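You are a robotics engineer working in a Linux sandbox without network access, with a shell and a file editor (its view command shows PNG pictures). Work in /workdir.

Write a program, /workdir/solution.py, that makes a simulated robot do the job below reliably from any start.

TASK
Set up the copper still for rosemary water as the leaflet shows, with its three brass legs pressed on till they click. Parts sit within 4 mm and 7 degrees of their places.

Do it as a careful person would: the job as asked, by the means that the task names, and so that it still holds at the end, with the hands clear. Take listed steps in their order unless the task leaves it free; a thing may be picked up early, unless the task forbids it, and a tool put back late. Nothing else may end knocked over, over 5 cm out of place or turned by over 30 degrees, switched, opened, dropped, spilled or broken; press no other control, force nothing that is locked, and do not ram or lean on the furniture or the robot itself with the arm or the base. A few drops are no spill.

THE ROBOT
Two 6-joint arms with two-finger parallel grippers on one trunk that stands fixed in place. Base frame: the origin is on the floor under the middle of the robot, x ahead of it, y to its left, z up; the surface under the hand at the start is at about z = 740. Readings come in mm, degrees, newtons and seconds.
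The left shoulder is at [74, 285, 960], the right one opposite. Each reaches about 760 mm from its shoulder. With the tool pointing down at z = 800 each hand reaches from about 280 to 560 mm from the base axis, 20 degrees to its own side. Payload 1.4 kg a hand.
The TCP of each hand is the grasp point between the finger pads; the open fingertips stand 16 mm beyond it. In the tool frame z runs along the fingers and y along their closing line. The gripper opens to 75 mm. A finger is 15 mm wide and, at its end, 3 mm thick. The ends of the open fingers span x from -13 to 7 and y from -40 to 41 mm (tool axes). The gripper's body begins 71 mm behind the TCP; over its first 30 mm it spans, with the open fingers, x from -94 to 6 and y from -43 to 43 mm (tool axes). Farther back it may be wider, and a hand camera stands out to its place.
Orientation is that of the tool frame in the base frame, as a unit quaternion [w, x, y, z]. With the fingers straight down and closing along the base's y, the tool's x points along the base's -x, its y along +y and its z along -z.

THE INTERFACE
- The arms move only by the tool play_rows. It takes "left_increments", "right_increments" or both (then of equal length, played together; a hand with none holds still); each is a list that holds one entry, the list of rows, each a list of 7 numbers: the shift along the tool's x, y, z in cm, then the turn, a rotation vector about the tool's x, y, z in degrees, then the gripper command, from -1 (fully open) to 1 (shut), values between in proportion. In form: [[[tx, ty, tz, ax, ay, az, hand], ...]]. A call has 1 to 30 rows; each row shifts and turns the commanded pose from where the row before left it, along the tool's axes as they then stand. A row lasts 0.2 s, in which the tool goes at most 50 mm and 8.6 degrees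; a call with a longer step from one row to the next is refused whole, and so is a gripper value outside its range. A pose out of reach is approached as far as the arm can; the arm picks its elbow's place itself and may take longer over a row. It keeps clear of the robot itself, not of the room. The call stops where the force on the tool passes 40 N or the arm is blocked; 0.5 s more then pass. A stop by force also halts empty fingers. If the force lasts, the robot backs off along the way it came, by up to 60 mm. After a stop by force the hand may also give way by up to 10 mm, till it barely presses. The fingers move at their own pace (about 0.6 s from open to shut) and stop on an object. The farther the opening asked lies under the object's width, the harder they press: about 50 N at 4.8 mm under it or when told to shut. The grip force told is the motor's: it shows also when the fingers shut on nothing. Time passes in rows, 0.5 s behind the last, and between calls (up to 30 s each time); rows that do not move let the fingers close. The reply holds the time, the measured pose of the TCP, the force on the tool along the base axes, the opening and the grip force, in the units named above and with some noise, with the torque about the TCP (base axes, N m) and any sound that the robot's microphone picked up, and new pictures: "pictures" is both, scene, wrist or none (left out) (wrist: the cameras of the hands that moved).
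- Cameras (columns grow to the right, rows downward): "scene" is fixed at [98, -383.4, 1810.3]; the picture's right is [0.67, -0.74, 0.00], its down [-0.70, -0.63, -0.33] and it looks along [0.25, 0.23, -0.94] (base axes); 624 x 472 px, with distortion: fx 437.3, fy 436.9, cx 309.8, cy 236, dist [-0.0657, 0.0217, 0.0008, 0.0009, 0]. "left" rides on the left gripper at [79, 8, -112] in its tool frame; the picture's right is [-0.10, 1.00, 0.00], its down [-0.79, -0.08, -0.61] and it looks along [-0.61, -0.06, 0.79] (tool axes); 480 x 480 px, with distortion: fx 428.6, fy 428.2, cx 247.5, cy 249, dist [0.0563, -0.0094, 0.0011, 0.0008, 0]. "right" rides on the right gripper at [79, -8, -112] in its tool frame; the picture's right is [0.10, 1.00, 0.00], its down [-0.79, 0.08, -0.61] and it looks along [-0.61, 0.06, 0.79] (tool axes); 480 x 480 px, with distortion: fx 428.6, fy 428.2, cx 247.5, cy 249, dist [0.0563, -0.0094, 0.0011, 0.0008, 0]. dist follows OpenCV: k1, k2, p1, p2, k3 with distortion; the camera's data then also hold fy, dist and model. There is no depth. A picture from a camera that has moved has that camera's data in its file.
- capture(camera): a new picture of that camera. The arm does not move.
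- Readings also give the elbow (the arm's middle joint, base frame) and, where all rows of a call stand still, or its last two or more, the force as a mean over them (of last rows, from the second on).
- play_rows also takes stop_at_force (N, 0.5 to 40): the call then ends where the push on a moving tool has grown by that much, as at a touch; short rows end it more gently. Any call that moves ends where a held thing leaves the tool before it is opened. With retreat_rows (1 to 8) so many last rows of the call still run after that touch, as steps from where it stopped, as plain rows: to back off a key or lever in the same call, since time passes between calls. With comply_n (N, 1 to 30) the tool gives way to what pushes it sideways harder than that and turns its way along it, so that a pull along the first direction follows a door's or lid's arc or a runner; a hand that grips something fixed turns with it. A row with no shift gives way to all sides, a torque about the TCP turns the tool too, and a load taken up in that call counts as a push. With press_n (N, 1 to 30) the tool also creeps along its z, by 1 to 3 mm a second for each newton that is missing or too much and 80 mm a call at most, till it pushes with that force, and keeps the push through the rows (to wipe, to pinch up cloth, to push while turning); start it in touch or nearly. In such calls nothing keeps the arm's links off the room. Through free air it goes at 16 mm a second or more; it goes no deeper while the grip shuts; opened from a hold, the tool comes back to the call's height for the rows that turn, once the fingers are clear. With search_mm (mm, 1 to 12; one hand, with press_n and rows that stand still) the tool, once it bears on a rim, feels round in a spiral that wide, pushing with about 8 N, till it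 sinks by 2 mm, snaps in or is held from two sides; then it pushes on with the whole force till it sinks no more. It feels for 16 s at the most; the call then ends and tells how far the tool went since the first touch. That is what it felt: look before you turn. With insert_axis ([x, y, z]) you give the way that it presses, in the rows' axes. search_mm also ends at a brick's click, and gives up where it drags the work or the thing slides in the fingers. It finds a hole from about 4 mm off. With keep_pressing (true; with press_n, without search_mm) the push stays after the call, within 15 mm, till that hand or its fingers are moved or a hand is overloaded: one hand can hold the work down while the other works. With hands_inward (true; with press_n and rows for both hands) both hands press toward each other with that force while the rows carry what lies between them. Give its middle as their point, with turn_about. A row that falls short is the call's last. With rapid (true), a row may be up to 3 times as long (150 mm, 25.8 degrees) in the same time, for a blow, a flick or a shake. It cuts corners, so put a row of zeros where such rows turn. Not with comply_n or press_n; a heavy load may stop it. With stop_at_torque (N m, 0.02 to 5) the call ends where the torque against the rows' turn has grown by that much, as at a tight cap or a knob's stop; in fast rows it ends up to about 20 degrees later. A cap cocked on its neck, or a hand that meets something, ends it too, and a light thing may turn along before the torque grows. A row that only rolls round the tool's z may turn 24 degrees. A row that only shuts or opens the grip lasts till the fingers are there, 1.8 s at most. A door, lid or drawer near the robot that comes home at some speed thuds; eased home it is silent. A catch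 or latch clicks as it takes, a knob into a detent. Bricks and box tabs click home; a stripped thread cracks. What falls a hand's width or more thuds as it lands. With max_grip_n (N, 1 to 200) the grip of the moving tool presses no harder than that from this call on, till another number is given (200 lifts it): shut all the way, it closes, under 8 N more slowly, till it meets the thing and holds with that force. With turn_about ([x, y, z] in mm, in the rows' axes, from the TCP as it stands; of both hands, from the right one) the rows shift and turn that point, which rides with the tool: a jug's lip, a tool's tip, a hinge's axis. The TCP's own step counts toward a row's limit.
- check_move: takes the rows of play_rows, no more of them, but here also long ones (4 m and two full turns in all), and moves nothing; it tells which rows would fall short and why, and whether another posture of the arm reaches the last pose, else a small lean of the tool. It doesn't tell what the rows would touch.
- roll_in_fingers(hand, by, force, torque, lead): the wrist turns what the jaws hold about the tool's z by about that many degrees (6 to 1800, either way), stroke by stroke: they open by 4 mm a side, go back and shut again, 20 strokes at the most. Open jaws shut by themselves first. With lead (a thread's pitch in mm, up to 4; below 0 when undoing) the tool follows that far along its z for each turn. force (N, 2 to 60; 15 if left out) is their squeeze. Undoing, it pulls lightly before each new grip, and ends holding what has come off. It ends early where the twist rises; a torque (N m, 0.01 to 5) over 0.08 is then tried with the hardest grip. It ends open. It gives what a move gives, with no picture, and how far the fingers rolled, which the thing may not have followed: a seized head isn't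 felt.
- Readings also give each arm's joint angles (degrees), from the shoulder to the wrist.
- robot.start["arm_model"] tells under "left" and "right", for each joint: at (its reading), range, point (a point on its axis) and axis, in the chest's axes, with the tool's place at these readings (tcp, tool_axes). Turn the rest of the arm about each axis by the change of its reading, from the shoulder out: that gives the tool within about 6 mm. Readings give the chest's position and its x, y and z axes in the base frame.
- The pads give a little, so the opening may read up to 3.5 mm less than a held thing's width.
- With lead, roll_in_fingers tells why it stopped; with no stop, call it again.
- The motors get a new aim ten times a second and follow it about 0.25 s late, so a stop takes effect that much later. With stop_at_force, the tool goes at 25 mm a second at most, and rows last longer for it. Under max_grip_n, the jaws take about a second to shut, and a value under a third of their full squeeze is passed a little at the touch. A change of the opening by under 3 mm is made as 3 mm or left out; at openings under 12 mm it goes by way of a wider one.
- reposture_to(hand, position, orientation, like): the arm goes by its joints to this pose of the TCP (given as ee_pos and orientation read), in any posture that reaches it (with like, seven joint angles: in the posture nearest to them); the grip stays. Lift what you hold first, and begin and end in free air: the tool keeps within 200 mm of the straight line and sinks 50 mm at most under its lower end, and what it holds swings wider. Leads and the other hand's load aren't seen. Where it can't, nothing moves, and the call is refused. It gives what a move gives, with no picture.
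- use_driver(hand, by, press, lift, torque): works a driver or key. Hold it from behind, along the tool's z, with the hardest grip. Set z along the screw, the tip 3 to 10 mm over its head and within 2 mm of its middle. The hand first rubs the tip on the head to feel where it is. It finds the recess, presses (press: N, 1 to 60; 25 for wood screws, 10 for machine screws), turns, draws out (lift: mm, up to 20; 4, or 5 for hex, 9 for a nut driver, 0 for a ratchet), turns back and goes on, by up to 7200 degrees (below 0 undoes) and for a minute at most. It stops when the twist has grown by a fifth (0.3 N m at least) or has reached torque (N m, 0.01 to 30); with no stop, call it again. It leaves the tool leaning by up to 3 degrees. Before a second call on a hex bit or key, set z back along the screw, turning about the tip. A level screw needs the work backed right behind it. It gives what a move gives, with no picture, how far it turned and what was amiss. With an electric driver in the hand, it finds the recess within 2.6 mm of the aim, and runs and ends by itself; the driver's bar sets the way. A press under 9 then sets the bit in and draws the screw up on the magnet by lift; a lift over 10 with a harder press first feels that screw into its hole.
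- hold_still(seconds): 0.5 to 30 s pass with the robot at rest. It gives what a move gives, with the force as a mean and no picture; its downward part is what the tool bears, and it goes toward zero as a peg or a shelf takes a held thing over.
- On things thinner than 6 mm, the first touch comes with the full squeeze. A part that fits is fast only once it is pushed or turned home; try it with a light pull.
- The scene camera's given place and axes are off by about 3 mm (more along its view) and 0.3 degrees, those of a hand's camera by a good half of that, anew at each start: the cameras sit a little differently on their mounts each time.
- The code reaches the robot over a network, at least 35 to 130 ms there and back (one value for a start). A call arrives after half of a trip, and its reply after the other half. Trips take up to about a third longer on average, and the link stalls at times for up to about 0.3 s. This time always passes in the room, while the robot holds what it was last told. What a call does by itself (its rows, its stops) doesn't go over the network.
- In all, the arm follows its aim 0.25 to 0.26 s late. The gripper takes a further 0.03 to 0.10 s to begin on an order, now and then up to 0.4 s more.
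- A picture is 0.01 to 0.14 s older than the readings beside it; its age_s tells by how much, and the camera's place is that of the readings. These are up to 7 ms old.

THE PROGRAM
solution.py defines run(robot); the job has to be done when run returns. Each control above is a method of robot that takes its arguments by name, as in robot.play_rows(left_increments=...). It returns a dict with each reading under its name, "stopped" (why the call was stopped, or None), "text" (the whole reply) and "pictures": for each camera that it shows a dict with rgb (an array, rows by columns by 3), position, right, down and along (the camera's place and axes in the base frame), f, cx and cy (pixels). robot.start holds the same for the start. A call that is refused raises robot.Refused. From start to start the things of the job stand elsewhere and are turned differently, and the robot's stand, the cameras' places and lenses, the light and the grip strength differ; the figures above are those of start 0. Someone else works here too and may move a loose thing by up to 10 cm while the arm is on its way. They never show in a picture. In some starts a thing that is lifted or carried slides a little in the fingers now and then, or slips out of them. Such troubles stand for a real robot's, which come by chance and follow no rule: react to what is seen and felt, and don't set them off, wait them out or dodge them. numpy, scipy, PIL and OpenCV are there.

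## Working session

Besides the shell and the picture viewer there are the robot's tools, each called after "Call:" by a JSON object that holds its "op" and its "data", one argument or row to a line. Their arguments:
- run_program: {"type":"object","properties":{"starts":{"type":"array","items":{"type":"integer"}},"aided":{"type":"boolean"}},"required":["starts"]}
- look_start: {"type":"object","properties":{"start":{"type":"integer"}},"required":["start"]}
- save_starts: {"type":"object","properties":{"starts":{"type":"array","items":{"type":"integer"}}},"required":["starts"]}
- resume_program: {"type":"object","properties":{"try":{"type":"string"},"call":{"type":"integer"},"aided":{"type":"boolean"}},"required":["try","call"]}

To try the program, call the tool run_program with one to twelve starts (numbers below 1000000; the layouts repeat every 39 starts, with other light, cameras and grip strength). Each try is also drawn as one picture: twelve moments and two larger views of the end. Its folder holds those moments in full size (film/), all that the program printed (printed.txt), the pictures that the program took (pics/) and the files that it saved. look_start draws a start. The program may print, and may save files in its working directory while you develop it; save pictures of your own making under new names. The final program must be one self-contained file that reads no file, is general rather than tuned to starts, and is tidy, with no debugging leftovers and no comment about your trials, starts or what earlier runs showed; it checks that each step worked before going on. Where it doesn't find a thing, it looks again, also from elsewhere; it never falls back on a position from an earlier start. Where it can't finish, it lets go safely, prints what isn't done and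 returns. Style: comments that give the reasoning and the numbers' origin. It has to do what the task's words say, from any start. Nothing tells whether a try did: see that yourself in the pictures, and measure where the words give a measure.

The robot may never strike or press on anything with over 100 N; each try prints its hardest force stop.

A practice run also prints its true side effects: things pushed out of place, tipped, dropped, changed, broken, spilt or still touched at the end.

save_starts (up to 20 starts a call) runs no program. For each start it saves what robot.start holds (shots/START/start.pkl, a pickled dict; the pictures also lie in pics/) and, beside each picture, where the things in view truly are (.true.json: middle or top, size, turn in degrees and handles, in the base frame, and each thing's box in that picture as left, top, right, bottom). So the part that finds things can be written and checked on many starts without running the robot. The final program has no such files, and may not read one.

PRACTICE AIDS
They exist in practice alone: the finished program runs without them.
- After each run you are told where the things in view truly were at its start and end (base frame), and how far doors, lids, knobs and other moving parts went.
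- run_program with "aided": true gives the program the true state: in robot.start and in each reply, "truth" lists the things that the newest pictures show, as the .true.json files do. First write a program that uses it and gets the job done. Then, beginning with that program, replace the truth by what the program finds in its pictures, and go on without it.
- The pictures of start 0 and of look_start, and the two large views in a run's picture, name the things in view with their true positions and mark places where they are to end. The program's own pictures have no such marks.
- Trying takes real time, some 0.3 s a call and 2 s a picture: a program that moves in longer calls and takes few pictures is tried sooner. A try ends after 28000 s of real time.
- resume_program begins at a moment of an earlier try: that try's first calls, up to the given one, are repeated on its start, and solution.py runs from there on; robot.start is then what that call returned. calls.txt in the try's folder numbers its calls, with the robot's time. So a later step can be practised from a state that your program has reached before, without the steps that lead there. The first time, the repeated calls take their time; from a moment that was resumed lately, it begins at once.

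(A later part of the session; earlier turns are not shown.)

```bash
cd /workdir; cat src/j_build.py
```

```text
# ----------------------------------------------------------------------------------------------
# The job
# ----------------------------------------------------------------------------------------------
class Lost(Trouble):
    def __init__(self, *things):
        super().__init__(f"the {things[0].kind.name} is not where it was")
        self.things = things


class Builder(Surveyor):
    def bearers(self, step):
        """What is worth sighting to know a seat: the plinth, then what rests on it."""
        return list(dict.fromkeys([self.plinth] + [self.placed[name] for name, _, _ in step.mates]))

    def seat(self, step):
        """The upright pose that brings the part's points nearest to their mates."""
        there = np.array([apply(self.placed[name].pose, point) for name, point, _ in step.mates])
        own = np.array([point for _, _, point in step.mates], float)
        a, b = ((points - points.mean(0)) @ [1, 1j, 0] for points in (own, there))
        R = about(Z, np.angle(np.vdot(a, b), deg=True))
        return pose(R, there.mean(0) - R @ own.mean(0))

    def off_seat(self, thing, step):
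        """How far (mm) a thing is beside and above its seat, and how far (degrees) it is tilted."""
        shift = thing.pose[:3, 3] - self.seat(step)[:3, 3]
        return norm(shift[:2]), shift[2], angle(thing.pose[:3, 2], Z)

    def fetch(self, arm, thing, grasp, turn, rise):
        def tool(back=0):
            return thing.pose @ grasp.tools[turn] @ on(0, 0, -back)

        def see():
            if self.look(arm, thing).get(thing) is False:
                raise Lost(thing)

        # A first look from well away: someone may have moved it, or put something else in the way.
        self.park(self.other(arm))
        ready = arm.solve(tool(STANDOFF))
        self.visit(arm, self.viewpoint(arm, thing.middle, (240, 290), (35, 50, 65, 80), without=(thing,),
                                       wish=lambda sight, q: norm(q - ready) / 25))
        near = [other for other in self.loose() if norm(other.middle - thing.middle) < 150]
        found = self.look(arm, self.plinth, *near)
        if doubtful := [other for other in near if found.get(other) is False and other not in self.vouched]:
            raise Lost(*doubtful)
        if not np.isfinite(self.effort(arm, tool()[None], grasp.loose, 30, (thing,))[0]):
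            raise Trouble(f"the {thing.kind.name} lies otherwise than it seemed")
        arm.grip(self.widest(arm, arm.solve(np.stack([tool(), tool(20), tool(STANDOFF)])), grasp, (thing,)))
        self.travel(arm, arm.solve(tool(STANDOFF)))
        see()
        try:
            # Joints that hardly turn on the way in stay a little off; a new approach allows for that.
            lead = np.zeros(3)
            for attempt in range(4):
                arm.glide(shifted(tool(25), lead))
                arm.glide(shifted(tool(), lead), 4)
                see()
                miss = tool()[:3, 3] - arm.pose[:3, 3]
                trace_("reach", miss)
                if norm(miss) < 1.5 + 0.5 * attempt:
                    break
                lead += 0.7 * miss
            arm.grip(0, thing.kind.squeeze)
            if not -4.5 < arm.width - grasp.width < 3:
                raise Trouble(f"the fingers shut to {arm.width:.0f} mm on the {thing.kind.name}")
        except Trouble:
            arm.grip(max(arm.opening, grasp.loose))
            arm.glide(arm.pose @ on(0, 0, -STANDOFF))
            raise
        self.take(arm, thing, grasp, turn)
        arm.glide(shifted(arm.pose, rise * Z), 4)
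        self.check_hold(arm)
        self.look(arm, thing)

    def take(self, arm, thing, grasp, turn):
        """The pads have centred what they hold between them, and set its axis along their faces."""
        middle = apply(TURNS[turn], [0, grasp.offset, grasp.middle])
        local = inv(arm.pose) @ thing.pose
        R = swing(local[:3, 2], local[:3, 2] * [1, 0, 1]) @ local[:3, :3]
        local = pose(R, apply(local, middle) * [1, 0, 1] - R @ middle)
        thing.home = thing.pose
        thing.reset(arm, local, [1.2, 0.7, 1.2, 2, 3, 2], pose(R.T, middle))
        arm.load(thing, grasp)

    def check_hold(self, arm):
        if arm.width < 2.5:
            raise Trouble(f"the {arm.held.kind.name} slipped out")
        arm.held.doubt([0.5, 0.5, 0.8, 1, 1, 0.3 * arm.held.kind.folds], pose(p=arm.grasp.middle * Z))

    def release(self, arm, bearers):
        thing, away = arm.held, arm.pose @ on(0, 0, -STANDOFF)
        arm.grip(self.widest(arm, np.array([arm.joints, arm.solve(away)]), arm.grasp, (thing,)))
        arm.load(None)
        thing.attach(bearers[-1])
        thing.doubt([1, 1, 1, 2, 2, thing.kind.folds / 2])
        arm.glide(arm.pose @ on(0, 0, -STANDOFF), 4)
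        if not self.look(arm, *[t for t in bearers if t is not self.board], thing).get(thing) and self.confirm([thing]):
            raise Lost(thing)

    def set_down(self, arm, spot):
        thing = arm.held
        self.travel(arm, arm.solve(shifted(spot, 30 * Z) @ inv(thing.local)))
        self.check_hold(arm)
        self.look(arm, thing)
        arm.glide(shifted(spot, -2 * Z) @ inv(thing.local), 3, False)
        self.release(arm, [self.board])

    def put_aside(self, arm):
        """Put the held part back where it was, or on a free spot."""
        thing = arm.held
        spots = np.concatenate([spot @ TURNS for spot in self.spots(thing)] + [thing.home[None]])
        costs = self.effort(arm, spots @ inv(thing.local), arm.grasp.loose, 30, (thing,))
        if not np.isfinite(costs.min()):
            raise NoWay(f"there is no room for the {thing.kind.name}")
        self.set_down(arm, spots[costs.argmin()])

    def assist(self, arm, step, target, sides):
        """Bring the other hand's camera to see a fit from low down, and from a side not seen from yet."""
        helper, things = self.other(arm), (arm.held, *self.bearers(step))
        helper.grip(Arm.OPEN)
        choices = self.viewpoint(helper, target, (200, 250, 310, 380), (12, 22, 34, 48), without=things, wish=lambda sight, q: (
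            2 * np.sum((sight[:, :2] @ np.array(sides).T) ** 2, 1) + 2 * sight[:, 2]))
        if self.visit(helper, choices):
            sides.append(unit((helper.camera.pose[:3, 3] - target)[:2]))
            return True
        return False

    def insert(self, arm, step):
        thing, helper, bearers = arm.held, self.other(arm), self.bearers(step)
        turns = TURNS[::len(TURNS) // thing.kind.folds if thing.kind.folds else 1]
        costs = self.effort(arm, self.seat(step) @ turns @ inv(thing.local), arm.grasp.loose, step.rise, (thing,))
        if not np.isfinite(costs.min()):
            raise NoWay(f"the {step.name} cannot be seated as it is held")

        def at(height, lead=0):
            return shifted(self.seat(step) @ turns[costs.argmin()], height * Z + aside + lead)

        def watch(*eyes):
            self.check_hold(arm)
            for eye in eyes or (arm, helper)[:len(sides)]:
                for other, found in self.look(eye, *bearers, thing).items():
                    misses[other] = 0 if found else misses.get(other, 0) + 1
            if gone := [other for other in misses if misses[other] >= 4]:
                raise Lost(*gone)

        aside, misses = np.zeros(3), {}
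        self.travel(arm, arm.solve(at(step.rise + 12) @ inv(thing.local)))
        arm.plumb(at(step.rise), UPRIGHT)
        watch(arm)
        target = at(step.rise - 12)[:3, 3]
        sides = [unit((arm.camera.pose[:3, 3] - target)[:2])]
        self.keep_out = arm.body(arm.solve(at(0) @ inv(thing.local)))
        try:
            for _ in range(2):
                if self.assist(arm, step, target, sides):
                    watch(helper)
        finally:
            self.keep_out = []

        hover, lead = step.depth + 3, np.zeros(3)
        for attempt in range(5):
            # After a miss, try round about: some holes are out of sight.
            aside = 0.8 * np.sqrt(max(attempt - 1, 0)) * direction(self.random.uniform(0, 360))
            for rehearsal in range(4):
                if arm.fit(arm.joints, at(hover), UPRIGHT)[1] > 0.6:
                    arm.plumb(at(step.rise), UPRIGHT, 5)
                    arm.trim(at(hover))
                arm.plumb(at(hover + 15), UPRIGHT, 5)
                # A joint that would hardly turn on the way down would only jerk: it stays too.
                turning = abs(arm.fit(arm.joints, at(0), UPRIGHT)[0] - arm.joints)[UPRIGHT]
                free = [j for j, change in zip(UPRIGHT, turning) if change > 0.8 or change > turning.min()]
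                arm.plumb(at(hover, lead), free, learn=rehearsal + attempt == 0)
                miss = (at(hover) - thing.pose)[:3, 3] * [1, 1, 0]
                outward = direction(heading(at(0)[:3, 3] - arm.parent.pose[:3, 3]))
                lead += (0.8 if rehearsal + attempt else 0.4) * outward * (outward @ miss)
                watch()
                trace_("hover", step.name, miss, outward @ miss, arm.fit(arm.joints, at(hover), UPRIGHT)[1], self.off_seat(thing, step), free)
                if arm.fit(arm.joints, at(hover), UPRIGHT)[1] < 0.7 + 0.15 * rehearsal and abs(outward @ miss) < 1.5:
                    break
            else:
                continue
            arm.plumb(at(hover + 15), free, 5)
            # First only into the mouth: should it stand on the rim, the push stays light.
            for height in (step.depth - 8, -2) if step.depth > 8 else (-2,):
                said = arm.plumb(at(height, lead), free, learn=False)
                trace_("down", height, (thing.pose - at(0))[:3, 3], self.off_seat(thing, step), arm.force)
                if self.off_seat(thing, step)[1] > max(height, 0) + 3.5:
                    break
            watch()
            _, height, tilt = self.off_seat(thing, step)
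            trace_("seen", (thing.pose - at(0))[:3, 3], self.off_seat(thing, step))
            if step.clicks and height < step.depth - 3:
                if "click" in said or self.press(arm, step):
                    return
            elif height < 2.5 and tilt < 5:
                return
            arm.plumb(at(step.rise), UPRIGHT, 5, False)
            watch()
        raise Trouble(f"the {step.name} does not go in")

    def press(self, arm, step):
        """Push a leg home, harder by stages; such fits take 6 to 30 N."""
        for force in range(6, 37, 3):
            said = arm.push(-force * Z)
            trace_("press", force, (arm.held.pose - self.seat(step))[:3, 3], self.off_seat(arm.held, step), arm.force, said[-150:] * ("click" in said))
            if "click" in said:
                break
        arm.push(np.zeros(3))
        return "click" in said

    def sits(self, thing, step):
        """Well within the 4 mm and 7 degrees that are asked for."""
        beside, height, tilt = self.off_seat(thing, step)
        return beside < 3 and abs(height) < 2.5 and tilt < 5

    def perform(self, step, shunned):
        """One leg of a part's way to its seat."""
        loose = [thing for thing in self.loose() if thing.kind is step.kind]
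        arm = next((arm for arm in self.arms if arm.held), None)
        if arm is None:
            if not loose:
                self.locate([step.kind], self.plinth.middle)
                raise Trouble(f"the {step.name} was missing")
            plans = []
            for thing in loose:
                if self.sits(thing, step) and not step.clicks:
                    self.placed[step.name] = thing
                    return
                with contextlib.suppress(NoWay):
                    plans.append((*self.plan(thing, self.seat(step), step.rise, shunned), thing))
            if not plans:
                raise NoWay(f"no hand can bring the {step.name} to its place")
            _, arm, grasp, turn, spot, thing = min(plans, key=lambda plan: plan[0])
            shunned.append((arm, grasp))
            trace_("plan", step.name, _, arm.side, grasp.pitch, grasp.width, turn, spot is not None, thing.middle)
            self.fetch(arm, thing, grasp, turn, step.rise if self.off_seat(thing, step)[0] < 30 else 30)
            if spot is not None:
                return self.set_down(arm, spot)
        thing = arm.held
        if thing.kind is not step.kind:
            return self.put_aside(arm)
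        try:
            self.insert(arm, step)
        except Trouble as trouble:
            beside, height, _ = self.off_seat(thing, step)
            if beside < 20 and height < step.rise - 5 and arm.width > 2.5:
                arm.glide(shifted(arm.pose, (step.rise - height) * Z), 4)
            if isinstance(trouble, NoWay):
                self.put_aside(arm)
            raise
        self.release(arm, self.bearers(step))
        trace_("released", step.name, self.off_seat(thing, step))
        if not self.sits(thing, step):
            raise Lost(thing)
        self.placed[step.name] = thing

    def recover(self, trouble):
        """Find out where things stand now."""
        doubtful, lost = list(getattr(trouble, "things", ())), []
        for arm in self.arms:
            if arm.held:
                arm.send(inverse(arm.aim)[None].repeat(6, 0))       # the fingers need a second to shut on nothing
            if arm.held and arm.width < 2.5:
                thing = arm.held
                arm.load(None)
                arm.grip(arm.width + 20)
                self.things.remove(thing)
                lost.append(thing)
                doubtful += [other for other in self.things
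                             if other.kind.grips and norm((other.middle - thing.middle)[:2]) < 150]
            elif arm.held in doubtful:
                doubtful.remove(arm.held)
                arm.held.doubt([8, 8, 8, 15, 15, 5 * arm.held.kind.folds], pose(p=arm.grasp.middle * Z))
        for thing in self.confirm(list(dict.fromkeys(doubtful))):
            if thing is self.plinth:
                self.follow_plinth()
            else:
                self.things.remove(thing)
                lost.append(thing)
        self.vouched = doubtful
        self.review()
        if lost and not any(arm.held for arm in self.arms):
            self.locate([thing.kind for thing in lost], lost[0].middle)

    def review(self):
        """Take off the list what no longer sits in its place, and what rested on that."""
        for step in STEPS:
            thing = self.placed.get(step.name)
            if thing and not (thing in self.things and all(name in self.placed for name, _, _ in step.mates)
                              and self.sits(thing, step)):
                trace_("TROUBLE", f"review: {step.name}")
                del self.placed[step.name]

    def undone(self):
        return [step for step in STEPS if step.name not in self.placed]

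    def build(self):
        self.survey()
        self.vouched, tried = [], {step: [] for step in STEPS}
        counts = dict.fromkeys(STEPS, 0)
        while self.undone():
            step = self.undone()[0]
            counts[step] += 1
            if counts[step] > TRIES:
                return
            try:
                self.perform(step, tried[step])
                if not self.undone():
                    raise Lost(*self.placed.values())
            except Trouble as trouble:
                trace_("TROUBLE", trouble)
                with contextlib.suppress(Trouble):
                    self.recover(trouble)

    def finish(self):
        """Put down whatever is still held, and take the hands away."""
        for arm in self.arms:
            with contextlib.suppress(Trouble):
                if arm.held:
                    self.put_aside(arm)
        for arm in self.arms:
            with contextlib.suppress(Trouble):
                self.park(arm)


TRIES = 8
```

```bash
cd /workdir; cat src/d_pic.py src/d_search.py
```

```text
# ----------------------------------------------------------------------------------------------
# Pictures
# ----------------------------------------------------------------------------------------------
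# A colour is (light, tint, warmth): log brightness, log red/green less 0.4 of the warmth (the share
# that goes with a lamp's colour), log green/blue; all relative to the grey fingers, which removes
# exposure and cast. Material, mean and spread, as measured on the kit:
COLOURS = np.array([
    [MAT, 0.98, -0.110, 0.00, 0.25, 0.016, 0.035],
    [TABLE, 1.28, 0.016, 0.12, 0.25, 0.016, 0.04],
    [WOOD, 0.45, 0.172, 0.23, 0.30, 0.030, 0.07],
    [COPPER, 0.55, 0.36, 0.57, 0.40, 0.07, 0.16],
    [COPPER, 1.30, 0.24, 0.28, 0.30, 0.07, 0.12],       # its glare
    [COPPER, -0.10, 1.00, 0.80, 0.40, 0.45, 0.35],      # its hollows
    [BRASS, 0.40, -0.20, 1.15, 0.35, 0.16, 0.33],
    [RED, 0.55, 0.92, 0.11, 0.35, 0.10, 0.08],
    [BLUE, 0.30, -0.05, -0.60, 0.45, 0.15, 0.28],
    [BLUE, 0.65, 0.03, -0.12, 0.30, 0.08, 0.16],        # its sides, which mirror the table
    [STEEL, 1.00, 0.008, 0.01, 0.35, 0.028, 0.07],
    [BLACK, -0.30, 0.005, -0.03, 0.45, 0.04, 0.07],
    [WHITE, 1.10, -0.005, -0.055, 0.45, 0.018, 0.045],
    [WHITE, 0.85, 0.010, 0.04, 0.35, 0.020, 0.05],      # its underside, lit by the table
    [HERB, 0.15, -0.41, 0.30, 0.30, 0.07, 0.08],
    [MIRROR, 0.78, -0.09, 0.01, 0.25, 0.025, 0.04],     # bright steel over the mat
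    [MIRROR, 0.80, 0.00, 0.06, 0.30, 0.035, 0.05]])     # and elsewhere
SHADE = np.array([-0.9, 0, 0.11])       # in the hand's shadow there is only the room's warmer light


def colour_features(rgb):
    r, g, b = np.moveaxis(np.log(rgb + 4), -1, 0)      # the 4 keeps the grain of dark pixels small
    return np.stack([np.log(rgb.mean(-1) + 4), r - g - 0.4 * (g - b), g - b], -1)


def colour_bin(colour):
    """Index into the table of likenesses; the bins are finest near grey, where materials crowd."""
    light = np.clip(colour[..., 0] * 6 + 12.5, 0, 31).astype(np.int32)
    hue = np.clip(np.arcsinh(colour[..., 1:] * np.float32([14, 10])) * 7 + 28.5, 0, 55).astype(np.int32)
    return (light * 56 + hue[..., 0]) * 56 + hue[..., 1]


@functools.lru_cache(maxsize=None)
def likeness_table():
    """For each material and colour bin how well they fit: 1 for the material that fits best."""
    hues = np.sinh((np.arange(56) - 28) / 7)
    colours = np.stack(grid((np.arange(32) - 12) / 6, hues / 14, hues / 10), -1)
    fits = np.zeros((OTHER, len(colours)))
    for material, *row in COLOURS:
        for shade, share in ((0, 1), (SHADE, 0.3 * (material != BLACK))):
            odds = np.sum(((colours - shade - row[:3]) / row[3:]) ** 2, -1)
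            fits[int(material)] += share * (1 + odds / 5) ** -4 / np.sqrt(np.prod(row[3:]))
    return np.sqrt(np.concatenate([fits / fits.max(0), np.ones_like(fits[:1])])).astype(np.float32)


def sample(image, uv):
    flat = np.ascontiguousarray(uv.reshape(len(uv), -1, 2), np.float32)
    out = cv2.remap(image, flat, None, cv2.INTER_LINEAR, borderMode=cv2.BORDER_REPLICATE)
    return out.reshape(uv.shape[:-1] + image.shape[2:])


class Lens:
    def __init__(self, data):
        self.focal = np.array([data["f"], data.get("fy", data["f"])], float)
        self.middle = np.array([data["cx"], data["cy"]], float) - 0.5
        self.dist = np.array(data.get("dist", np.zeros(5)), float)
        self.size = np.array(np.shape(data["rgb"])[1::-1])

    def project(self, points):
        """Pixels of points in the camera's frame (OpenCV's lens model)."""
        x, y = np.moveaxis(points[..., :2] / np.maximum(points[..., 2:], 1), -1, 0)
        k1, k2, p1, p2, k3 = self.dist
        rr = np.minimum(x * x + y * y, 2)
        gain = 1 + rr * (k1 + rr * (k2 + rr * k3))
        return np.stack([x * gain + 2 * p1 * x * y + p2 * (rr + 2 * x * x),
                         y * gain + 2 * p2 * x * y + p1 * (rr + 2 * y * y)], -1) * self.focal + self.middle

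    def rays(self, uv):
        flat = (uv - self.middle) / self.focal
        points = np.concatenate([flat, np.ones_like(flat[..., :1])], -1)
        for _ in range(2):
            points[..., :2] += (uv - self.project(points)) / self.focal
        return unit(points)


class Picture(Lens):
    def __init__(self, data, mount, opening):
        super().__init__(data)
        hand = np.zeros(self.size[::-1], np.uint8)
        for hull in hand_shape(opening).hulls[:-2]:
            corners = self.project(apply(inv(mount), hull.corners))
            cv2.fillConvexPoly(hand, cv2.convexHull(corners.round().astype(np.int32)), 1)
        outside = cv2.distanceTransform(1 - hand, cv2.DIST_L2, 3)
        self.free = outside > 4 + np.arange(self.size[1])[:, None] ** 2 / 25000     # nearer is less sure
        self.rgb = cv2.GaussianBlur(np.asarray(data["rgb"], np.float32), (0, 0), 0.8)
        self.grey = colour_features(np.median(self.rgb[cv2.erode(hand, np.ones((25, 25))) > 0][::7], 0))
        self.colour = colour_features(cv2.GaussianBlur(self.rgb, (0, 0), 0.6)) - self.grey
        self.colour -= self._lighting()
        self.bin = colour_bin(self.colour)

    def _lighting(self):
        """The light changes over the table, and is not the fingers'. Mat, table and plinth show how."""
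        off = self.colour[5::10, 5::10, None] - COLOURS[:3, 1:4]
        light, blur = np.zeros(3), functools.partial(cv2.GaussianBlur, ksize=(0, 0), sigmaX=8, borderType=0)
        for spread in ([0.6, 0.035, 0.12], [0.5, 0.025, 0.08], [0.4, 0.02, 0.06]):
            weight = self.free[5::10, 5::10, None] / (1 + np.sum(((off - light[..., None, :]) / spread) ** 2, -1)) ** 2
            light = blur(np.sum(off * weight[..., None], 2)) / (blur(weight.sum(2)) + 0.003)[..., None]
        return cv2.resize(light.astype(np.float32), self.free.shape[::-1])

    def clear(self, uv):
        inside = np.all((uv > 3) & (uv < self.size - 4), -1)
        u, v = np.moveaxis(np.where(inside[..., None], uv + 0.5, 0).astype(int), -1, 0)
        return inside & self.free[v, u]

    def likeness(self, material, uv):
        """The fit of the colour at uv (n, ..., 2) to each row's material (n)."""
        u, v = np.moveaxis(np.clip(uv + 0.5, 0, self.size - 1).astype(int), -1, 0)
        return likeness_table()[material.reshape((-1,) + (1,) * (u.ndim - 1)), self.bin[v, u]]


class Outline:
    """The visible edges of a shape at pose T in the camera, with the materials on both sides."""

    def __init__(self, picture, shape, T, others, most=600):
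        points, tangents, active = shape.edges(-T[:3, 3] @ T[:3, :3])
        source = np.flatnonzero(active)
        at = apply(T, points[source])
        uv = picture.project(at)
        keep = np.flatnonzero((at[:, 2] > 30) & picture.clear(uv))
        # Samples closer than 3 px along an edge would only repeat each other.
        stride = max(1.0, 3 * norm(apply(T, shape.centre)) / picture.focal[0] / shape.SPACING * (not shape.hulls),
                     len(keep) / most)
        keep = keep[np.arange(0, len(keep) - 0.5, stride).astype(int)]
        source, at, uv = source[keep], at[keep], uv[keep]
        along = picture.project(at + 0.2 * tangents[source] @ T[:3, :3].T) - uv
        normal = unit(along)[:, ::-1] * [1, -1]
        rays = picture.rays(np.concatenate([uv - 1.5 * normal, uv + 1.5 * normal]))
        distance, material, index = (a.reshape(2, -1) for a in trace([(shape, T)] + others, rays))
        pixel = norm(at) / picture.focal[0]
        # An edge shows if the shape is there on one side, and the sight gets that far on one side.
        seen = np.any(index == 0, 0) & (distance.max(0) > norm(at) - 0.7 - 3 * pixel)
        seen &= ~np.any((index != 0) & (distance < norm(at) - 4), 0) & (norm(along) > 0.05 / pixel)
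        seen &= shape.hit(-T[:3, 3] @ T[:3, :3], unit(at) @ T[:3, :3])[0] > norm(at) - 4
        # A faint edge (one material) right beside a plain one (two materials) would snap to that.
        strong = (material[0] != material[1]) & ~((material.max(0) == MIRROR) & (material.min(0) <= TABLE))
        if np.any(seen & strong):
            seen &= strong | (cKDTree(uv[seen & strong]).query(uv)[0] > 3.5)
        self.source, self.uv, self.normal = source[seen], uv[seen], normal[seen]
        self.local, self.material, self.own = points[self.source], material[:, seen], index[:, seen] == 0
        self.weight = np.where(strong[seen], 1, 0.35) * shape.trust[self.source]

    def __len__(self):
        return len(self.uv)

    def response(self, picture, uv, rows=slice(None)):
        """Contrast across the edges if they lay at uv (n, ..., 2), and a merit from 0 to 1.

        The merit grows with the contrast (half at a twentieth of the brightness) and with the fit
        of the colours on both sides; what lies behind the shape is less certain and counts less."""
        shape = (-1,) + (1,) * (uv.ndim - 2)
        normal = self.normal[rows].reshape(shape + (2,))
        before, after = sample(picture.rgb, uv - 0.8 * normal), sample(picture.rgb, uv + 0.8 * normal)
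        contrast = norm(after - before)
        merit = picture.clear(uv) / (1 + ((0.0144 * (before + after).sum(-1) + 2.5) / (contrast + 1e-3)) ** 2)
        for k, sign in enumerate((-1, 1)):
            floor = np.where(self.own[k, rows], 0.12, 0.35).reshape(shape)
            merit = merit * (floor + (1 - floor) * picture.likeness(self.material[k, rows], uv + sign * 2 * normal))
        return contrast, merit

    def candidates(self, picture, reach):
        """Along each normal, the offsets (px) of the peaks of contrast and their merits."""
        s = np.arange(-reach, reach + 0.1, 0.7)
        contrast, merit = self.response(picture, self.uv[:, None] + s[:, None] * self.normal[:, None])
        a, b, c = contrast[:, :-2], contrast[:, 1:-1], contrast[:, 2:]
        offset = s[1:-1] + 0.7 * np.clip(0.5 * (c - a) / np.maximum(2 * b - a - c, 1e-6), -0.5, 0.5)
        merit = ((b > a) & (b >= c)) * merit[:, 1:-1]
        order = np.argsort(-merit, 1)[:, :5]
        return np.take_along_axis(offset, order, 1), np.take_along_axis(merit, order, 1)

    def jacobian(self, picture, T):
        """Pixels along each normal for a step of the pose."""
        at = apply(T, self.local)
        flat = self.normal * picture.focal / at[:, 2:]
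        shift = np.c_[flat, -np.sum(flat * at[:, :2], 1) / at[:, 2]] @ T[:3, :3]
        return np.c_[shift, np.cross(self.local, shift) * RAD]


class Sighting:
    """The pose of a shape whose edges fit a picture best, given a guess and its covariance.

    quality is the share of the edges that were found (0 to 1), information tells how sharply they
    fix the pose, and step leads from the guess to it."""
    FEWEST = 14

    def __init__(self, picture, shape, guess, cov, others, start=np.zeros(6)):
        self.guess, self.pose, self.step, self.quality = guess, stepped(guess, start), start, 0.0
        self.outline = Outline(picture, shape, self.pose, others)
        if not self.visible:
            return
        J, rest = self.outline.jacobian(picture, self.pose), cov
        if np.percentile(np.sum(J @ cov * J, 1), 90) > 2.5 ** 2:
            rest = self._slide(picture, cov)
        self.doubt = np.sqrt(np.percentile(np.sum(J @ rest * J, 1), 90))
        # From wide to narrow, each edge is drawn to the peaks near it in proportion to their merits.
        rounds = ((31.5, (16, 12, 9)), (18.9, (9, 7, 5)), (10.5, (5, 3.5, 2.5)), (6.3, (2.5, 1.8, 1.2)),
                  (3.5, (1.1, 0.8, 0.7)))
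        prior = np.linalg.inv(cov)
        for reach, widths in rounds[np.sum(self.doubt < np.array([8, 4.5, 2])):]:
            if self.step is not start:
                self.outline = Outline(picture, shape, self.pose, others)
            if not self.visible:
                return
            offset, merit = self.outline.candidates(picture, reach)
            # The 7th unknown: blur and glare make a silhouette look up to half a pixel fat or thin.
            J = np.c_[self.outline.jacobian(picture, self.pose), -np.diff(1.0 * self.outline.own, axis=0).T]
            x, before, P = np.zeros(7), np.r_[self.step, 0], block_diag(prior, 0.3 ** -2)
            for width in np.repeat(widths, 3):
                share = merit * np.exp(-0.5 * ((offset - (J @ x)[:, None]) / width) ** 2)
                share /= share.sum(1, keepdims=True) + 0.1
                weight = self.outline.weight / width ** 2 / 2
                H = J.T @ ((weight * share.sum(1))[:, None] * J)
                x = np.linalg.solve(H + P, J.T @ (weight * np.sum(share * offset, 1)) - P @ before)
            self.step = self.step + x[:6]
            self.pose = stepped(guess, self.step)
        self.found = share.sum(1)
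        self.edge = np.average(self.found, weights=self.outline.weight)
        self.fill = self._fill(picture, shape, others)
        self.quality = self.edge * self.fill
        # Hundreds of edges would claim hundredths of a mm; the models and the light allow only this.
        H = H[:6, :6] - np.outer(H[6, :6], H[6, :6]) / (H[6, 6] + P[6, 6])
        sight, A = -self.pose[:3, 3] @ self.pose[:3, :3] - shape.centre, adjoint(pose(p=shape.centre))
        floor = block_diag(0.1 ** 2 * np.eye(3) + 0.002 ** 2 * np.outer(sight, sight),
                           (8 / shape.radius) ** 2 * np.eye(3))
        damping = np.linalg.inv(np.eye(6) + H @ A @ floor @ A.T)
        self.information = damping @ H
        self.step = np.linalg.solve(self.information + prior, damping @ (H + prior) @ self.step)
        self.pose, self.surprise = stepped(guess, self.step), self.step @ prior @ self.step

    @property
    def visible(self):
        return len(self.outline) >= self.FEWEST

    def _fill(self, picture, shape, others):
        """How well the colours within the outline fit."""
        uv = self.outline.uv
        uv = np.stack(grid(*np.linspace(uv.min(0), uv.max(0), 18).T), 1)
        _, material, index = trace([(shape, self.pose)] + others, picture.rays(uv))
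        inside = (index == 0) & picture.clear(uv)
        return (picture.likeness(material[inside], uv[inside]).sum() + 1) / (inside.sum() + 1.5)

    def _slide(self, picture, cov):
        """Shift the whole outline over the part of the picture where it may be. Gives the doubt that is left."""
        middle = self.outline.local.mean(0)
        nudged = apply(stepped(self.pose, np.eye(6) * 0.01), middle[None])[:, 0]
        G = (picture.project(nudged) - picture.project(apply(self.pose, middle))).T / 0.01
        C = G @ cov @ G.T + np.eye(2)
        spread = np.sqrt(np.diag(C))
        shifts = np.stack(grid(*[np.arange(-3.5 * s, 3.5 * s, max(1.2, np.sqrt(spread.prod()) / 9)) for s in spread]), 1)
        odds = np.sum(shifts @ np.linalg.inv(C) * shifts, 1)
        shifts, odds = shifts[odds < 12], odds[odds < 12]
        rows = slice(None, None, 1 + len(self.outline) // 100)
        merit = self.outline.response(picture, self.outline.uv[rows, None] + shifts, rows)[1]
        best = np.argmax(self.outline.weight[rows] @ merit * (1 - 0.01 * odds))
        self.step = self.step + cov @ G.T @ np.linalg.solve(C, shifts[best])
        self.pose = stepped(self.guess, self.step)
        return cov - cov @ G.T @ np.linalg.solve(C, G @ cov)


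# ----------------------------------------------------------------------------------------------
# Searching: colour tells where a thing may be and how it may lie, then its edges decide.
# ----------------------------------------------------------------------------------------------
class View:
    """A picture with its camera's pose, and what every third pixel should show."""
    UV = np.stack(grid(np.arange(1.0, 480, 3), np.arange(1.0, 480, 3))[::-1], 1)
    SIDE = 160

    def __init__(self, picture, camera, scene):
        self.picture, self.camera, self.others = picture, camera, []
        self.rays, self.open = picture.rays(self.UV), picture.clear(self.UV)
        self.distance, self.material = np.full(len(self.UV), np.inf), np.full(len(self.UV), OTHER)
        self.likeness = likeness_table()[:, picture.bin[1::3, 1::3].ravel()]
        self.include(scene)

    def include(self, scene):
        scene = [(shape, inv(self.camera) @ T) for shape, T in scene]
        distance, material, _ = trace(scene, self.rays)
        self.material = np.where(distance < self.distance, material, self.material)
        self.distance, self.others = np.minimum(distance, self.distance), self.others + scene

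    def evidence(self):
        """For each material and pixel, by how much it fits better than the floor that should be there."""
        floor = self.likeness[self.material, np.arange(len(self.UV))]
        floor = np.where(self.material <= TABLE, self.likeness[:WOOD].max(0), floor)
        return ((self.likeness - floor) * (self.open & (self.material <= WOOD))).reshape(-1, self.SIDE, self.SIDE)

    def shows(self, points):
        """Whether a small thing at each point would be in plain view."""
        at = apply(inv(self.camera), points)
        uv = self.picture.project(at)
        u, v = np.clip(uv // 3, 0, self.SIDE - 1).astype(int).T
        free = self.picture.clear(uv[:, None] + 20 * direction(np.arange(0, 360, 60))[:, :2]).all(1)
        return free & (at[:, 2] > 50) & (norm(at) < np.minimum(self.distance[v * self.SIDE + u] + 20, 540))

    def resting(self, kind, R, uv, floor_at):
        """The pose in which a thing, turned by R, rests with its middle at a pixel."""
        eye, ray = self.camera[:3, 3], self.camera[:3, :3] @ self.picture.rays(np.asarray(uv, float))
        middle, height = eye + ray * (BOARD_TOP - eye[2]) / ray[2], R[2] @ kind.shape.centre - kind.lowest(R)
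        for _ in range(2):
            middle = eye + ray * (floor_at(middle) + height - eye[2]) / ray[2]
        return pose(R, middle - R @ kind.shape.centre)

    def guesses(self, kind, floor_at):
        """(overlap, pose) for the likeliest attitudes at each patch of the kind's colours."""
        evidence, shape, attitudes = self.evidence(), kind.shape, kind.attitudes()
        own = [m for m in {*shape.material, *(hull.material for hull in shape.hulls)} if m != MIRROR]
        patches = np.maximum(evidence[own].max(0), 0)
        if np.sum(patches > 0.5) < 12:
            return
        scale = self.picture.focal[0] / 3 * shape.radius        # coarse pixels, times the distance
        smooth = cv2.GaussianBlur(patches ** 2, (0, 0), 0.4 * scale / np.median(self.distance[patches.ravel() > 0.5]))
        peaks = np.flatnonzero((smooth == cv2.dilate(smooth, np.ones((9, 9)))) & (smooth > 0.05))
        for peak in peaks[np.argsort(-smooth.ravel()[peaks])[:5]]:
            if (self.camera[2, :3] @ self.rays[peak]) > -0.25:
                continue
            found = []
            for R in attitudes:
                T = inv(self.camera) @ self.resting(kind, R, self.UV[peak], floor_at)
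                radius = scale / apply(T, shape.centre)[2]
                around = np.stack(grid(*[np.unique(np.linspace(-1.2, 1.2, 25) * radius // 1)] * 2), 1)
                shifts = np.stack(grid(*[np.unique(np.linspace(-0.6, 0.6, 13) * radius // 1)] * 2), 1)
                around = around[norm(around) < 1.2 * radius]
                distance, material, _ = trace([(shape, T)], self.picture.rays(self.UV[peak] + 3 * around))
                inside = distance < np.inf
                u, v = np.clip(self.UV[peak] // 3 + around[:, None] + shifts, 0, self.SIDE - 1).astype(int).T
                gain = evidence[material[inside], v[:, inside], u[:, inside]].sum(1)
                gain = (gain - 0.6 * patches[v[:, ~inside], u[:, ~inside]].sum(1)) / max(inside.sum(), 1)
                found.append((gain.max(), R, self.UV[peak] + 3 * shifts[gain.argmax()]))
            # Upright is the likeliest by far, and is tried in any case.
            best = sorted(range(len(found)), key=lambda i: -found[i][0] - (i == 0 and not kind.folds))[:4]
            for gain, R, uv in (found[i] for i in best if found[i][0] > 0.08):
                yield gain, self.resting(kind, R, uv, floor_at)


def rest_covariance(kind, T):
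    """Of a pose that rests on the floor, or with one side on the board's edge (by up to 17 degrees)."""
    reach = 0.1 * kind.shape.radius
    A = adjoint(pose(T[:3, :3].T, kind.shape.centre)) * [reach, reach, 2.5, 7, 7, 7]
    return A @ A.T


def agree(views, kind, T, others=(), cov=None):
    """Fit a pose to all views that show it. Gives the mean quality, and the pose."""
    A = adjoint(pose(p=kind.shape.centre)) * [1.5, 1.5, 1.5, 0.3, 0.3, 0.3]        # each camera's own error
    qualities, weights, noise, cov = [0], [12], A @ A.T, rest_covariance(kind, T) if cov is None else cov
    for view in views:
        middle = apply(inv(view.camera) @ T, kind.shape.centre)
        if middle[2] + kind.shape.radius < 100 or norm(middle[:2]) > 0.8 * middle[2] + kind.shape.radius:
            continue
        seen = Sighting(view.picture, kind.shape, inv(view.camera) @ T, cov + noise,
                        view.others + [(shape, inv(view.camera) @ U) for shape, U in others])
        if seen.visible:
            qualities.append(seen.quality)
            weights.append(len(seen.outline))
        if seen.quality > 0.3:
            T = stepped(T, cov @ np.linalg.solve(cov + noise, seen.step))
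            H = np.linalg.solve(np.eye(6) + seen.information @ noise, seen.information)
            cov = np.linalg.inv(np.linalg.inv(cov) + H)
    # A bowl looks much alike from all sides, so tilts at which it could not rest count against a fit.
    askew = abs(angle(T[:3, 2], Z) - np.array([0, *kind.lies])).min()
    return np.average(qualities, weights=weights) * np.interp(askew, (5, 18, 35), (1, 0.95, 0.75)), T


def search(views, kind, floor_at):
    """(quality, pose) of the few places where a thing of this kind fits best."""
    guesses = sorted(((gain, view, T) for view in views for gain, T in view.guesses(kind, floor_at)),
                     key=lambda guess: -guess[0])
    fits = [(*agree([view], kind, T), view) for _, view, T in guesses[:24]]
    found = []
    for quality, T, first in sorted(fits, key=lambda fit: -fit[0]):
        alike = [norm(apply(T, kind.shape.centre) - apply(U, kind.shape.centre)) < 10
                 and angle(T[:3, 2], U[:3, 2]) < 25 for _, U in found]
        if quality > 0.2 and len(found) < 5 and not any(alike):
            found.append(agree([first] + [v for v in views if v is not first], kind, T))
    return found
```

```bash
cd /workdir; cat exp/aims.py; cat exp/lg.sh; cat exp/dev.py; ls runs | tail; python exp/aims.py 016_start15 right 1420 1440
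```

```text
exec(open('/workdir/exp/dev.py').read())
def motors(r,side):
    q=np.delete(np.array(r[side+'_joint angles'],float),2)
    q=q*[-1,1,1,1,-1,-1]+[0,0,0,0,180,0] if side=='left' else q
    T=inv(SHOULDER[side])@reading2(r,side);J=adjoint(inv(T))@twists(q)
    return q+np.linalg.solve(J.T@J+2*np.eye(6),J.T@gap(forward(q)[0],T))
def reading2(r,h): return pose(Rotation.from_quat(r[h+'_orientation'],scalar_first=True).as_matrix(),r[h+'_ee_pos'])
def aims(L,side):
    "yields n, aims (rows of joints), motors before, motors after, reply, args"
    aim=None;m=None
    for r in L['replies']:
        a=r['args']
        if r['name']=='reposture_to' and a['hand']==side:
            aim=inv(SHOULDER[side])@pose(Rotation.from_quat(a['orientation'],scalar_first=True).as_matrix(),a['position']);m=motors(r['r'],side)
        elif side+'_increments' in a:
            Q=[]
            for row in a[side+'_increments'][0]:
                aim=stepped(aim,np.array(row[:6])*[10,10,10,1,1,1]);Q.append(inverse(aim))
            m2=motors(r['r'],side)
            yield r['n'],np.array(Q),m,m2,r['r'],a
            m=m2
if __name__=='__main__':
    L=pickle.load(open('/workdir/runs/'+sys.argv[1]+'/log.pkl','rb'))
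    for n,Q,m,m2,r,a in aims(L,sys.argv[2]):
        if int(sys.argv[3])<=n<=int(sys.argv[4]) and (len(Q)>1): print(n,len(Q),'moved',(m2-m).round(1),'lag',(Q[-1]-m2).round(2),'last',(Q[-1]-Q[-2]).round(1)[1:4],r[sys.argv[2]+'_gripper_width'])
#!/bin/bash
# run from to [regex to keep] 
awk -F'[][ ]' -v a=$2 -v b=$3 '$2>=a && $2<=b' /workdir/runs/$1/log.txt | grep -E "${4:-.}" | sed -E 's/^\[([0-9]+) [0-9]+\]/\1/; s/ +/ /g; s/\[ /[/g; s/ \]/]/g' | cut -c1-${5:-170}
import pickle,sys,json,glob,time,os
for f in sorted(glob.glob('/workdir/src/*.py')): exec(compile(open(f).read(),f,'exec'))
np.set_printoptions(precision=2,suppress=True,linewidth=200)
exec(open('/workdir/exp/devlib.py').read())
exec(open('/workdir/exp/snap.py').read())
013_start36
013_start38
013_start7
013_start9
014_start15
015_start15
015_start22
016_start12
016_start15
016_start22
1420 6 moved [ 0.6  0.1 -6.2 35.  -6.4 29.7] lag [  4.79 -53.75  31.99  -1.86 -80.8   33.32] last [-0.3  0.3 -0.1] 75.0
1422 30 moved [ -0.4   0.2   3.1 -24.2   7.5 -24.4] lag [ -8.6  -12.4  -21.21  35.35 -71.02  58.66] last [-0.6 -1.1  0.7] 75.0
1423 8 moved [  2.8  13.3 -26.6  56.9 -11.6  51.4] lag [-13.21 -28.48   0.19 -18.3  -75.74  15.82] last [-0.1 -0.2  0.1] 75.0
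1425 30 moved [-0.7  1.7  4.6  1.4 11.5 -0.6] lag [ -4.01  -8.27 -24.29 -11.66 -53.9   26.41] last [-0.3 -1.3 -0.4] 75.0
1426 9 moved [ 0.6  0.6 -2.3 -2.9 -5.   0.3] lag [ -5.58 -10.48 -29.02 -11.17 -62.72  34.21] last [-0.  -0.2 -0.1] 75.0
1427 30 moved [-0.3  0.8  2.3  2.9  5.1 -0.9] lag [ -6.5  -10.12 -24.31 -15.73 -63.04  32.26] last [-0.5 -1.6 -0.6] 75.0
1428 11 moved [ 0.6 -0.5 -1.7 -1.2 -3.8  1.5] lag [ -9.27 -13.13 -33.12 -18.75 -84.79  44.13] last [-0.1 -0.2 -0.1] 75.0
1430 30 moved [ 0.   0.8  1.6  2.2  3.9 -1.7] lag [ -2.82 -17.2   -4.07 -17.99 -56.08   3.94] last [-1.4 -0.4 -1.1] 75.0
1431 13 moved [  9.9  -2.7 -12.   -7.1 -48.6 -10.6] lag [-13.48 -26.56   4.92 -20.74 -48.85  14.85] last [-0.2 -0.  -0.2] 75.0
1433 30 moved [-3.5  0.5 24.   4.4 43.8  4.6] lag [  5.45 -61.23  32.66 -31.85 -78.67  20.49] last [-2.5  2.3 -1. ] 75.0
1434 6 moved [-0.1 -4.   7.6 -7.9 -2.5 -2.3] lag [  5.93 -65.77  32.74 -27.5  -81.03  26.17] last [-0.5  0.4 -0.2] 75.0
1436 30 moved [-0.4  1.2 -2.1  5.3  3.4  2. ] lag [ 10.69 -47.27  25.51 -26.03 -60.98  14.84] last [-3.   1.3 -1.1] 75.0
1438 30 moved [-11.2 -71.8  11.3 -18.3 -70.4  58.8] lag [-0.07 -0.76  0.69 -0.76 -0.37  0.55] last [-2.3  0.2 -0.5] 75.0
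1439 9 moved [ -1.5 -12.2   1.8  -2.7 -11.5   9.9] lag [-0.2  -0.38  0.14 -0.48 -0.59  0.36] last [-0.4  0.  -0.1] 75.0
1440 6 moved [ 0.9  2.8 -1.9  1.   0.7 -1.2] lag [ 0.2   0.24 -0.54  0.69  0.38 -0.38] last [ 0.2 -0.4  0.4] 75.0
```

```bash
cd /workdir; python exp/aims.py 016_start15 right 1300 1420 | awk '{print}' | cut -c1-150 | tail -60
```

```text
1314 24 moved [-12.2  39.5  -6.    4.4   2.4  -2.5] lag [-0.83  1.02  0.64 -1.24  0.48 -0.91] last [ 0.4 -0.1  0. ] 75.0
1316 28 moved [ 11.8  35.7 -58.7   2.3  -1.5  -0.7] lag [-0.19 -1.41  5.52 -3.42 -0.56 -0.77] last [ 0.2 -0.4  0. ] 75.0
1318 28 moved [ 27.5 -49.8  76.8  -6.6   0.4   3.8] lag [-0.14 -0.85  2.31 -2.53  0.58 -0.18] last [-0.3  0.5 -0. ] 75.0
1320 19 moved [-17.2  22.4 -31.   -2.    0.2  -5. ] lag [-0.72  0.68  1.37 -2.17 -0.18 -0.93] last [ 0.3 -0.4 -0. ] 75.0
1322 26 moved [44.6 -6.6  9.9  7.1 -1.8  8.3] lag [ 0.09 -1.29  2.6  -1.54 -0.05 -0.  ] last [-0.1  0.1  0.1] 75.0
1324 24 moved [-42.2 -10.6  15.2  -3.7   2.1  -6. ] lag [-0.82 -1.07  2.19 -2.59  0.23 -0.87] last [-0.1  0.1 -0. ] 75.0
1326 19 moved [-31.4  20.3 -30.   -1.4   0.8   4.7] lag [-0.66  1.04  0.57 -1.87  0.07  0.04] last [ 0.3 -0.4 -0. ] 75.0
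1328 14 moved [ 13.3  -2.6   4.5 -21.1   0.7   0.8] lag [-0.17 -1.01  1.94 -2.54  0.15 -0.28] last [-0.   0.1 -0.4] 75.0
1330 19 moved [  5.3 -21.4  32.2  28.2  -0.8  -6.4] lag [-0.35 -0.34  1.75 -1.18 -0.12 -1.1 ] last [-0.3  0.4  0.4] 75.0
1332 28 moved [  11.    55.   -89.9    8.5   11.6 -110.5] lag [-0.18 -4.39 11.18 -3.04  0.36 -0.84] last [ 0.3 -0.6  0. ] 75.0
1334 28 moved [-0.  -0.3  0.5 -0.6 -0.1  0.1] lag [  6.97 -33.06  59.94 -30.83 -15.15 104.72] last [-0.2  0.4 -0.2] 75.0
1336 30 moved [ 1.5 -0.5  1.9 -0.7  1.1 -5.9] lag [-20.72 -33.5   56.48  -6.38  -8.36  79.77] last [-2.2  3.7 -0.3] 75.0
1337 11 moved [-0.2  3.1 -5.3  2.8  0.2  0.4] lag [-28.76 -51.31  87.02 -11.08 -11.7  112.77] last [-0.3  0.5 -0. ] 75.0
1339 30 moved [ 0.2 -8.1 16.5 -8.6 -0.  -0.5] lag [ 24.31 -18.12  27.44   1.07  -5.74  53.25] last [-2.6  4.3 -0.5] 75.0
1340 14 moved [ -5.6 -51.4  84.  -29.4   4.8  21.7] lag [ 54.46   8.37 -15.05  25.72 -15.9   84.37] last [-0.3  0.6 -0.1] 75.0
1342 30 moved [ -9.8  16.  -24.   -2.5   0.2 -21.6] lag [ 65.71   5.18 -10.87  27.   -17.86 105.3 ] last [ 0.6 -1.1  0.8] 75.0
1343 4 moved [-0.3 -3.7  7.9 -1.9  0.2  0.9] lag [ 69.85  10.33 -21.26  30.68 -19.26 110.15] last [ 0.2 -0.3  0.2] 75.0
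1345 30 moved [-0.4  1.5 -5.   0.8  0.4 -1.2] lag [  4.77  15.88 -25.61  20.57 -15.65  94.68] last [ 0.9 -1.7  1.3] 75.0
1346 8 moved [ 1.3  0.6 -0.4  4.1  2.6 25.9] lag [  4.58  19.43 -33.38  22.43 -22.1   93.15] last [ 0.1 -0.3  0.2] 75.0
1348 30 moved [  0.2  -0.1   2.9  -7.8   2.1 -25.8] lag [ 22.14  31.54 -56.05  28.72 -20.3   99.47] last [ 1.7 -3.   1.2] 75.0
1349 8 moved [ 0.1 -7.6 13.9  0.2  0.2 15.9] lag [ 27.9   46.95 -83.89  34.26 -25.11 102.75] last [ 0.3 -0.5  0.2] 75.0
1351 30 moved [ -1.3   2.3  -9.1   0.3   4.  -15.4] lag [  3.57 -30.11  -3.04  21.41 -25.83 102.06] last [-1.4 -0.6  1.1] 75.0
1352 7 moved [ 1.4 -0.6 -7.5 16.1 -1.2 21. ] lag [  2.58 -34.99   2.05   9.86 -28.89  98.23] last [-0.2 -0.1  0.2] 75.0
1355 30 moved [  0.6   2.9   5.5 -12.8   7.8 -21.4] lag [  1.32 -27.58  -2.32  19.96 -28.15  90.58] last [-1.7  0.1  0.5] 75.0
1356 10 moved [  1.4  -0.1 -13.1  25.2  -5.9  36.2] lag [  0.61 -37.77  11.3   -2.01 -30.77  83.63] last [-0.2  0.   0.1] 75.0
1359 30 moved [  0.9   4.4  12.3 -23.8  15.3 -36.2] lag [ -0.32 -32.8   -3.4   20.44 -38.44  99.07] last [-1.7  0.4 -0.1] 75.0
1360 9 moved [  1.8   2.  -13.8  25.4  -5.6  32. ] lag [ -2.06 -44.23  12.76  -5.34 -40.48  88.  ] last [-0.3  0.1 -0. ] 75.0
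1363 30 moved [ -0.2   2.3  13.3 -23.7  13.8 -32. ] lag [ -2.39 -31.37  -4.33  19.35 -40.34  89.65] last [-2.2  0.5 -0.1] 75.0
1364 11 moved [  3.2   5.3 -24.5  39.6 -14.   50.1] lag [ -6.42 -51.87  23.93 -21.26 -40.27  69.9 ] last [-0.3  0.1 -0. ] 75.0
1367 30 moved [ -1.8   2.1  27.3 -38.8  27.2 -50.5] lag [ -3.02 -38.7   -9.9   23.21 -55.59  99.85] last [-2.5  1.1 -0.9] 75.0
1368 10 moved [  3.2   5.6 -21.7  38.8 -12.1  42.7] lag [ -7.81 -59.66  18.39 -21.2  -55.42  77.86] last [-0.4  0.2 -0.1] 75.0
1371 30 moved [ -3.2  -2.5  23.1 -37.1  19.4 -41.8] lag [ -0.7  -23.7  -13.44  26.77 -43.55  76.02] last [-2.6  0.7 -0.8] 75.0
1372 18 moved [  3.1   4.8 -22.6  37.  -16.5  44.5] lag [ -7.69 -62.02  18.46 -21.07 -58.28  75.14] last [-0.3  0.1 -0.1] 75.0
1375 30 moved [ -3.6  -3.6  23.1 -40.1  19.2 -43.9] lag [ -0.05 -20.96 -13.94  30.6  -42.1   73.94] last [-2.6  0.7 -0.8] 75.0
1376 19 moved [  3.2   5.  -23.4  40.1 -17.3  47.4] lag [ -7.34 -63.48  19.11 -21.1  -60.18  71.88] last [-0.3  0.1 -0.1] 75.0
1379 30 moved [ -3.9  -4.   23.9 -44.4  19.2 -47.7] lag [ -0.16 -23.87 -13.93  34.12 -45.49  79.59] last [-2.7  0.7 -0.8] 75.0
1380 18 moved [  3.5   6.2 -24.4  45.1 -15.8  50.2] lag [ -7.24 -65.72  19.63 -21.75 -63.67  69.54] last [-0.3  0.1 -0.1] 75.0
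1383 30 moved [ -3.9  -5.7  25.3 -50.1  17.3 -51.4] lag [  0.18 -20.25 -15.87  40.34 -42.3   79.33] last [-2.8  0.7 -0.8] 75.0
1384 19 moved [  3.4   6.9 -25.1  48.8 -16.2  53.7] lag [ -6.87 -66.91  19.38 -20.48 -64.78  67.35] last [-0.4  0.1 -0.1] 75.0
1387 30 moved [ -4.2  -6.2  25.1 -54.3  17.2 -53.9] lag [  0.35 -23.16 -14.99  43.64 -45.44  83.91] last [-2.9  0.7 -0.8] 75.0
1388 18 moved [  3.5   8.3 -26.2  54.5 -14.8  55.2] lag [ -6.24 -69.03  20.52 -21.31 -67.24  66.15] last [-0.4  0.1 -0.1] 75.0
1391 30 moved [ -4.   -6.1  22.4 -48.5  15.4 -48.9] lag [  0.56 -21.16 -12.6   38.6  -41.8   75.58] last [-2.9  0.8 -0.8] 75.0
1392 19 moved [  3.3   7.  -24.8  49.5 -15.2  51.5] lag [ -5.67 -69.87  22.92 -22.29 -67.46  63.61] last [-0.4  0.1 -0.1] 75.0
1395 30 moved [ -4.   -6.7  24.5 -53.7  15.7 -52.9] lag [  0.6  -23.95 -12.87  42.53 -45.09  81.32] last [-3.   0.9 -0.8] 75.0
1396 18 moved [  3.1   7.8 -25.4  53.2 -13.   53.2] lag [ -4.86 -71.02  23.83 -21.81 -70.17  63.38] last [-0.4  0.1 -0.1] 75.0
1399 30 moved [ -3.6  -7.6  25.6 -57.9  13.9 -55.4] lag [  0.47 -23.53 -13.56  46.56 -44.48  83.74] last [-3.1  0.9 -0.8] 75.0
1400 18 moved [  3.    9.2 -26.4  57.8 -11.5  55.6] lag [ -4.31 -72.59  24.63 -22.09 -72.56  63.25] last [-0.4  0.1 -0.1] 75.0
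1403 30 moved [ -3.1  -7.8  24.7 -58.   12.1 -54.4] lag [  0.36 -20.89 -13.3   47.48 -40.58  80.04] last [-3.1  0.9 -0.8] 75.0
1404 19 moved [-0.   0.1 -1.   4.1 -0.   3.4] lag [ -1.2  -64.92   0.94  31.81 -84.67 114.22] last [-0.4  0.1 -0.1] 75.0
1407 30 moved [-0.  -0.1 -1.5  2.4  0.2  1.3] lag [ -0.03 -17.48   1.73   5.36 -22.04  28.96] last [-2.2 -0.1  1.2] 75.0
1408 25 moved [  6.6   1.6 -33.   51.8 -30.1  68.2] lag [ -6.45 -67.12  33.23 -20.34 -54.77  44.7 ] last [-0.3 -0.   0.2] 75.0
1411 30 moved [ -7.2  -2.1  34.8 -81.2  26.4 -76.8] lag [  0.95 -48.41  -8.04  63.9  -68.   110.73] last [-3.1  1.5 -0.9] 75.0
1412 9 moved [  4.2   9.8 -32.7  80.3 -11.3  68.7] lag [ -4.79 -74.75  32.83 -21.23 -70.37  52.9 ] last [-0.5  0.2 -0.1] 75.0
1416 30 moved [ -3.8  -4.3  18.9 -41.6  13.1 -40.2] lag [ -9.32 -25.3    9.32  20.78 -56.41  47.4 ] last [-2.4  2.1 -1.5] 75.0
1417 12 moved [  0.   -4.5 -10.8  32.6 -28.5  31.5] lag [-16.7  -39.54  36.75 -23.54 -56.01  19.6 ] last [-0.3  0.3 -0.2] 75.0
1419 30 moved [  2.4   4.8  21.3 -57.7  29.5 -56. ] lag [  4.37 -47.59  20.2   35.89 -79.96  62.3 ] last [-1.8  1.7 -0.8] 75.0
1420 6 moved [ 0.6  0.1 -6.2 35.  -6.4 29.7] lag [  4.79 -53.75  31.99  -1.86 -80.8   33.32] last [-0.3  0.3 -0.1] 75.0
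```

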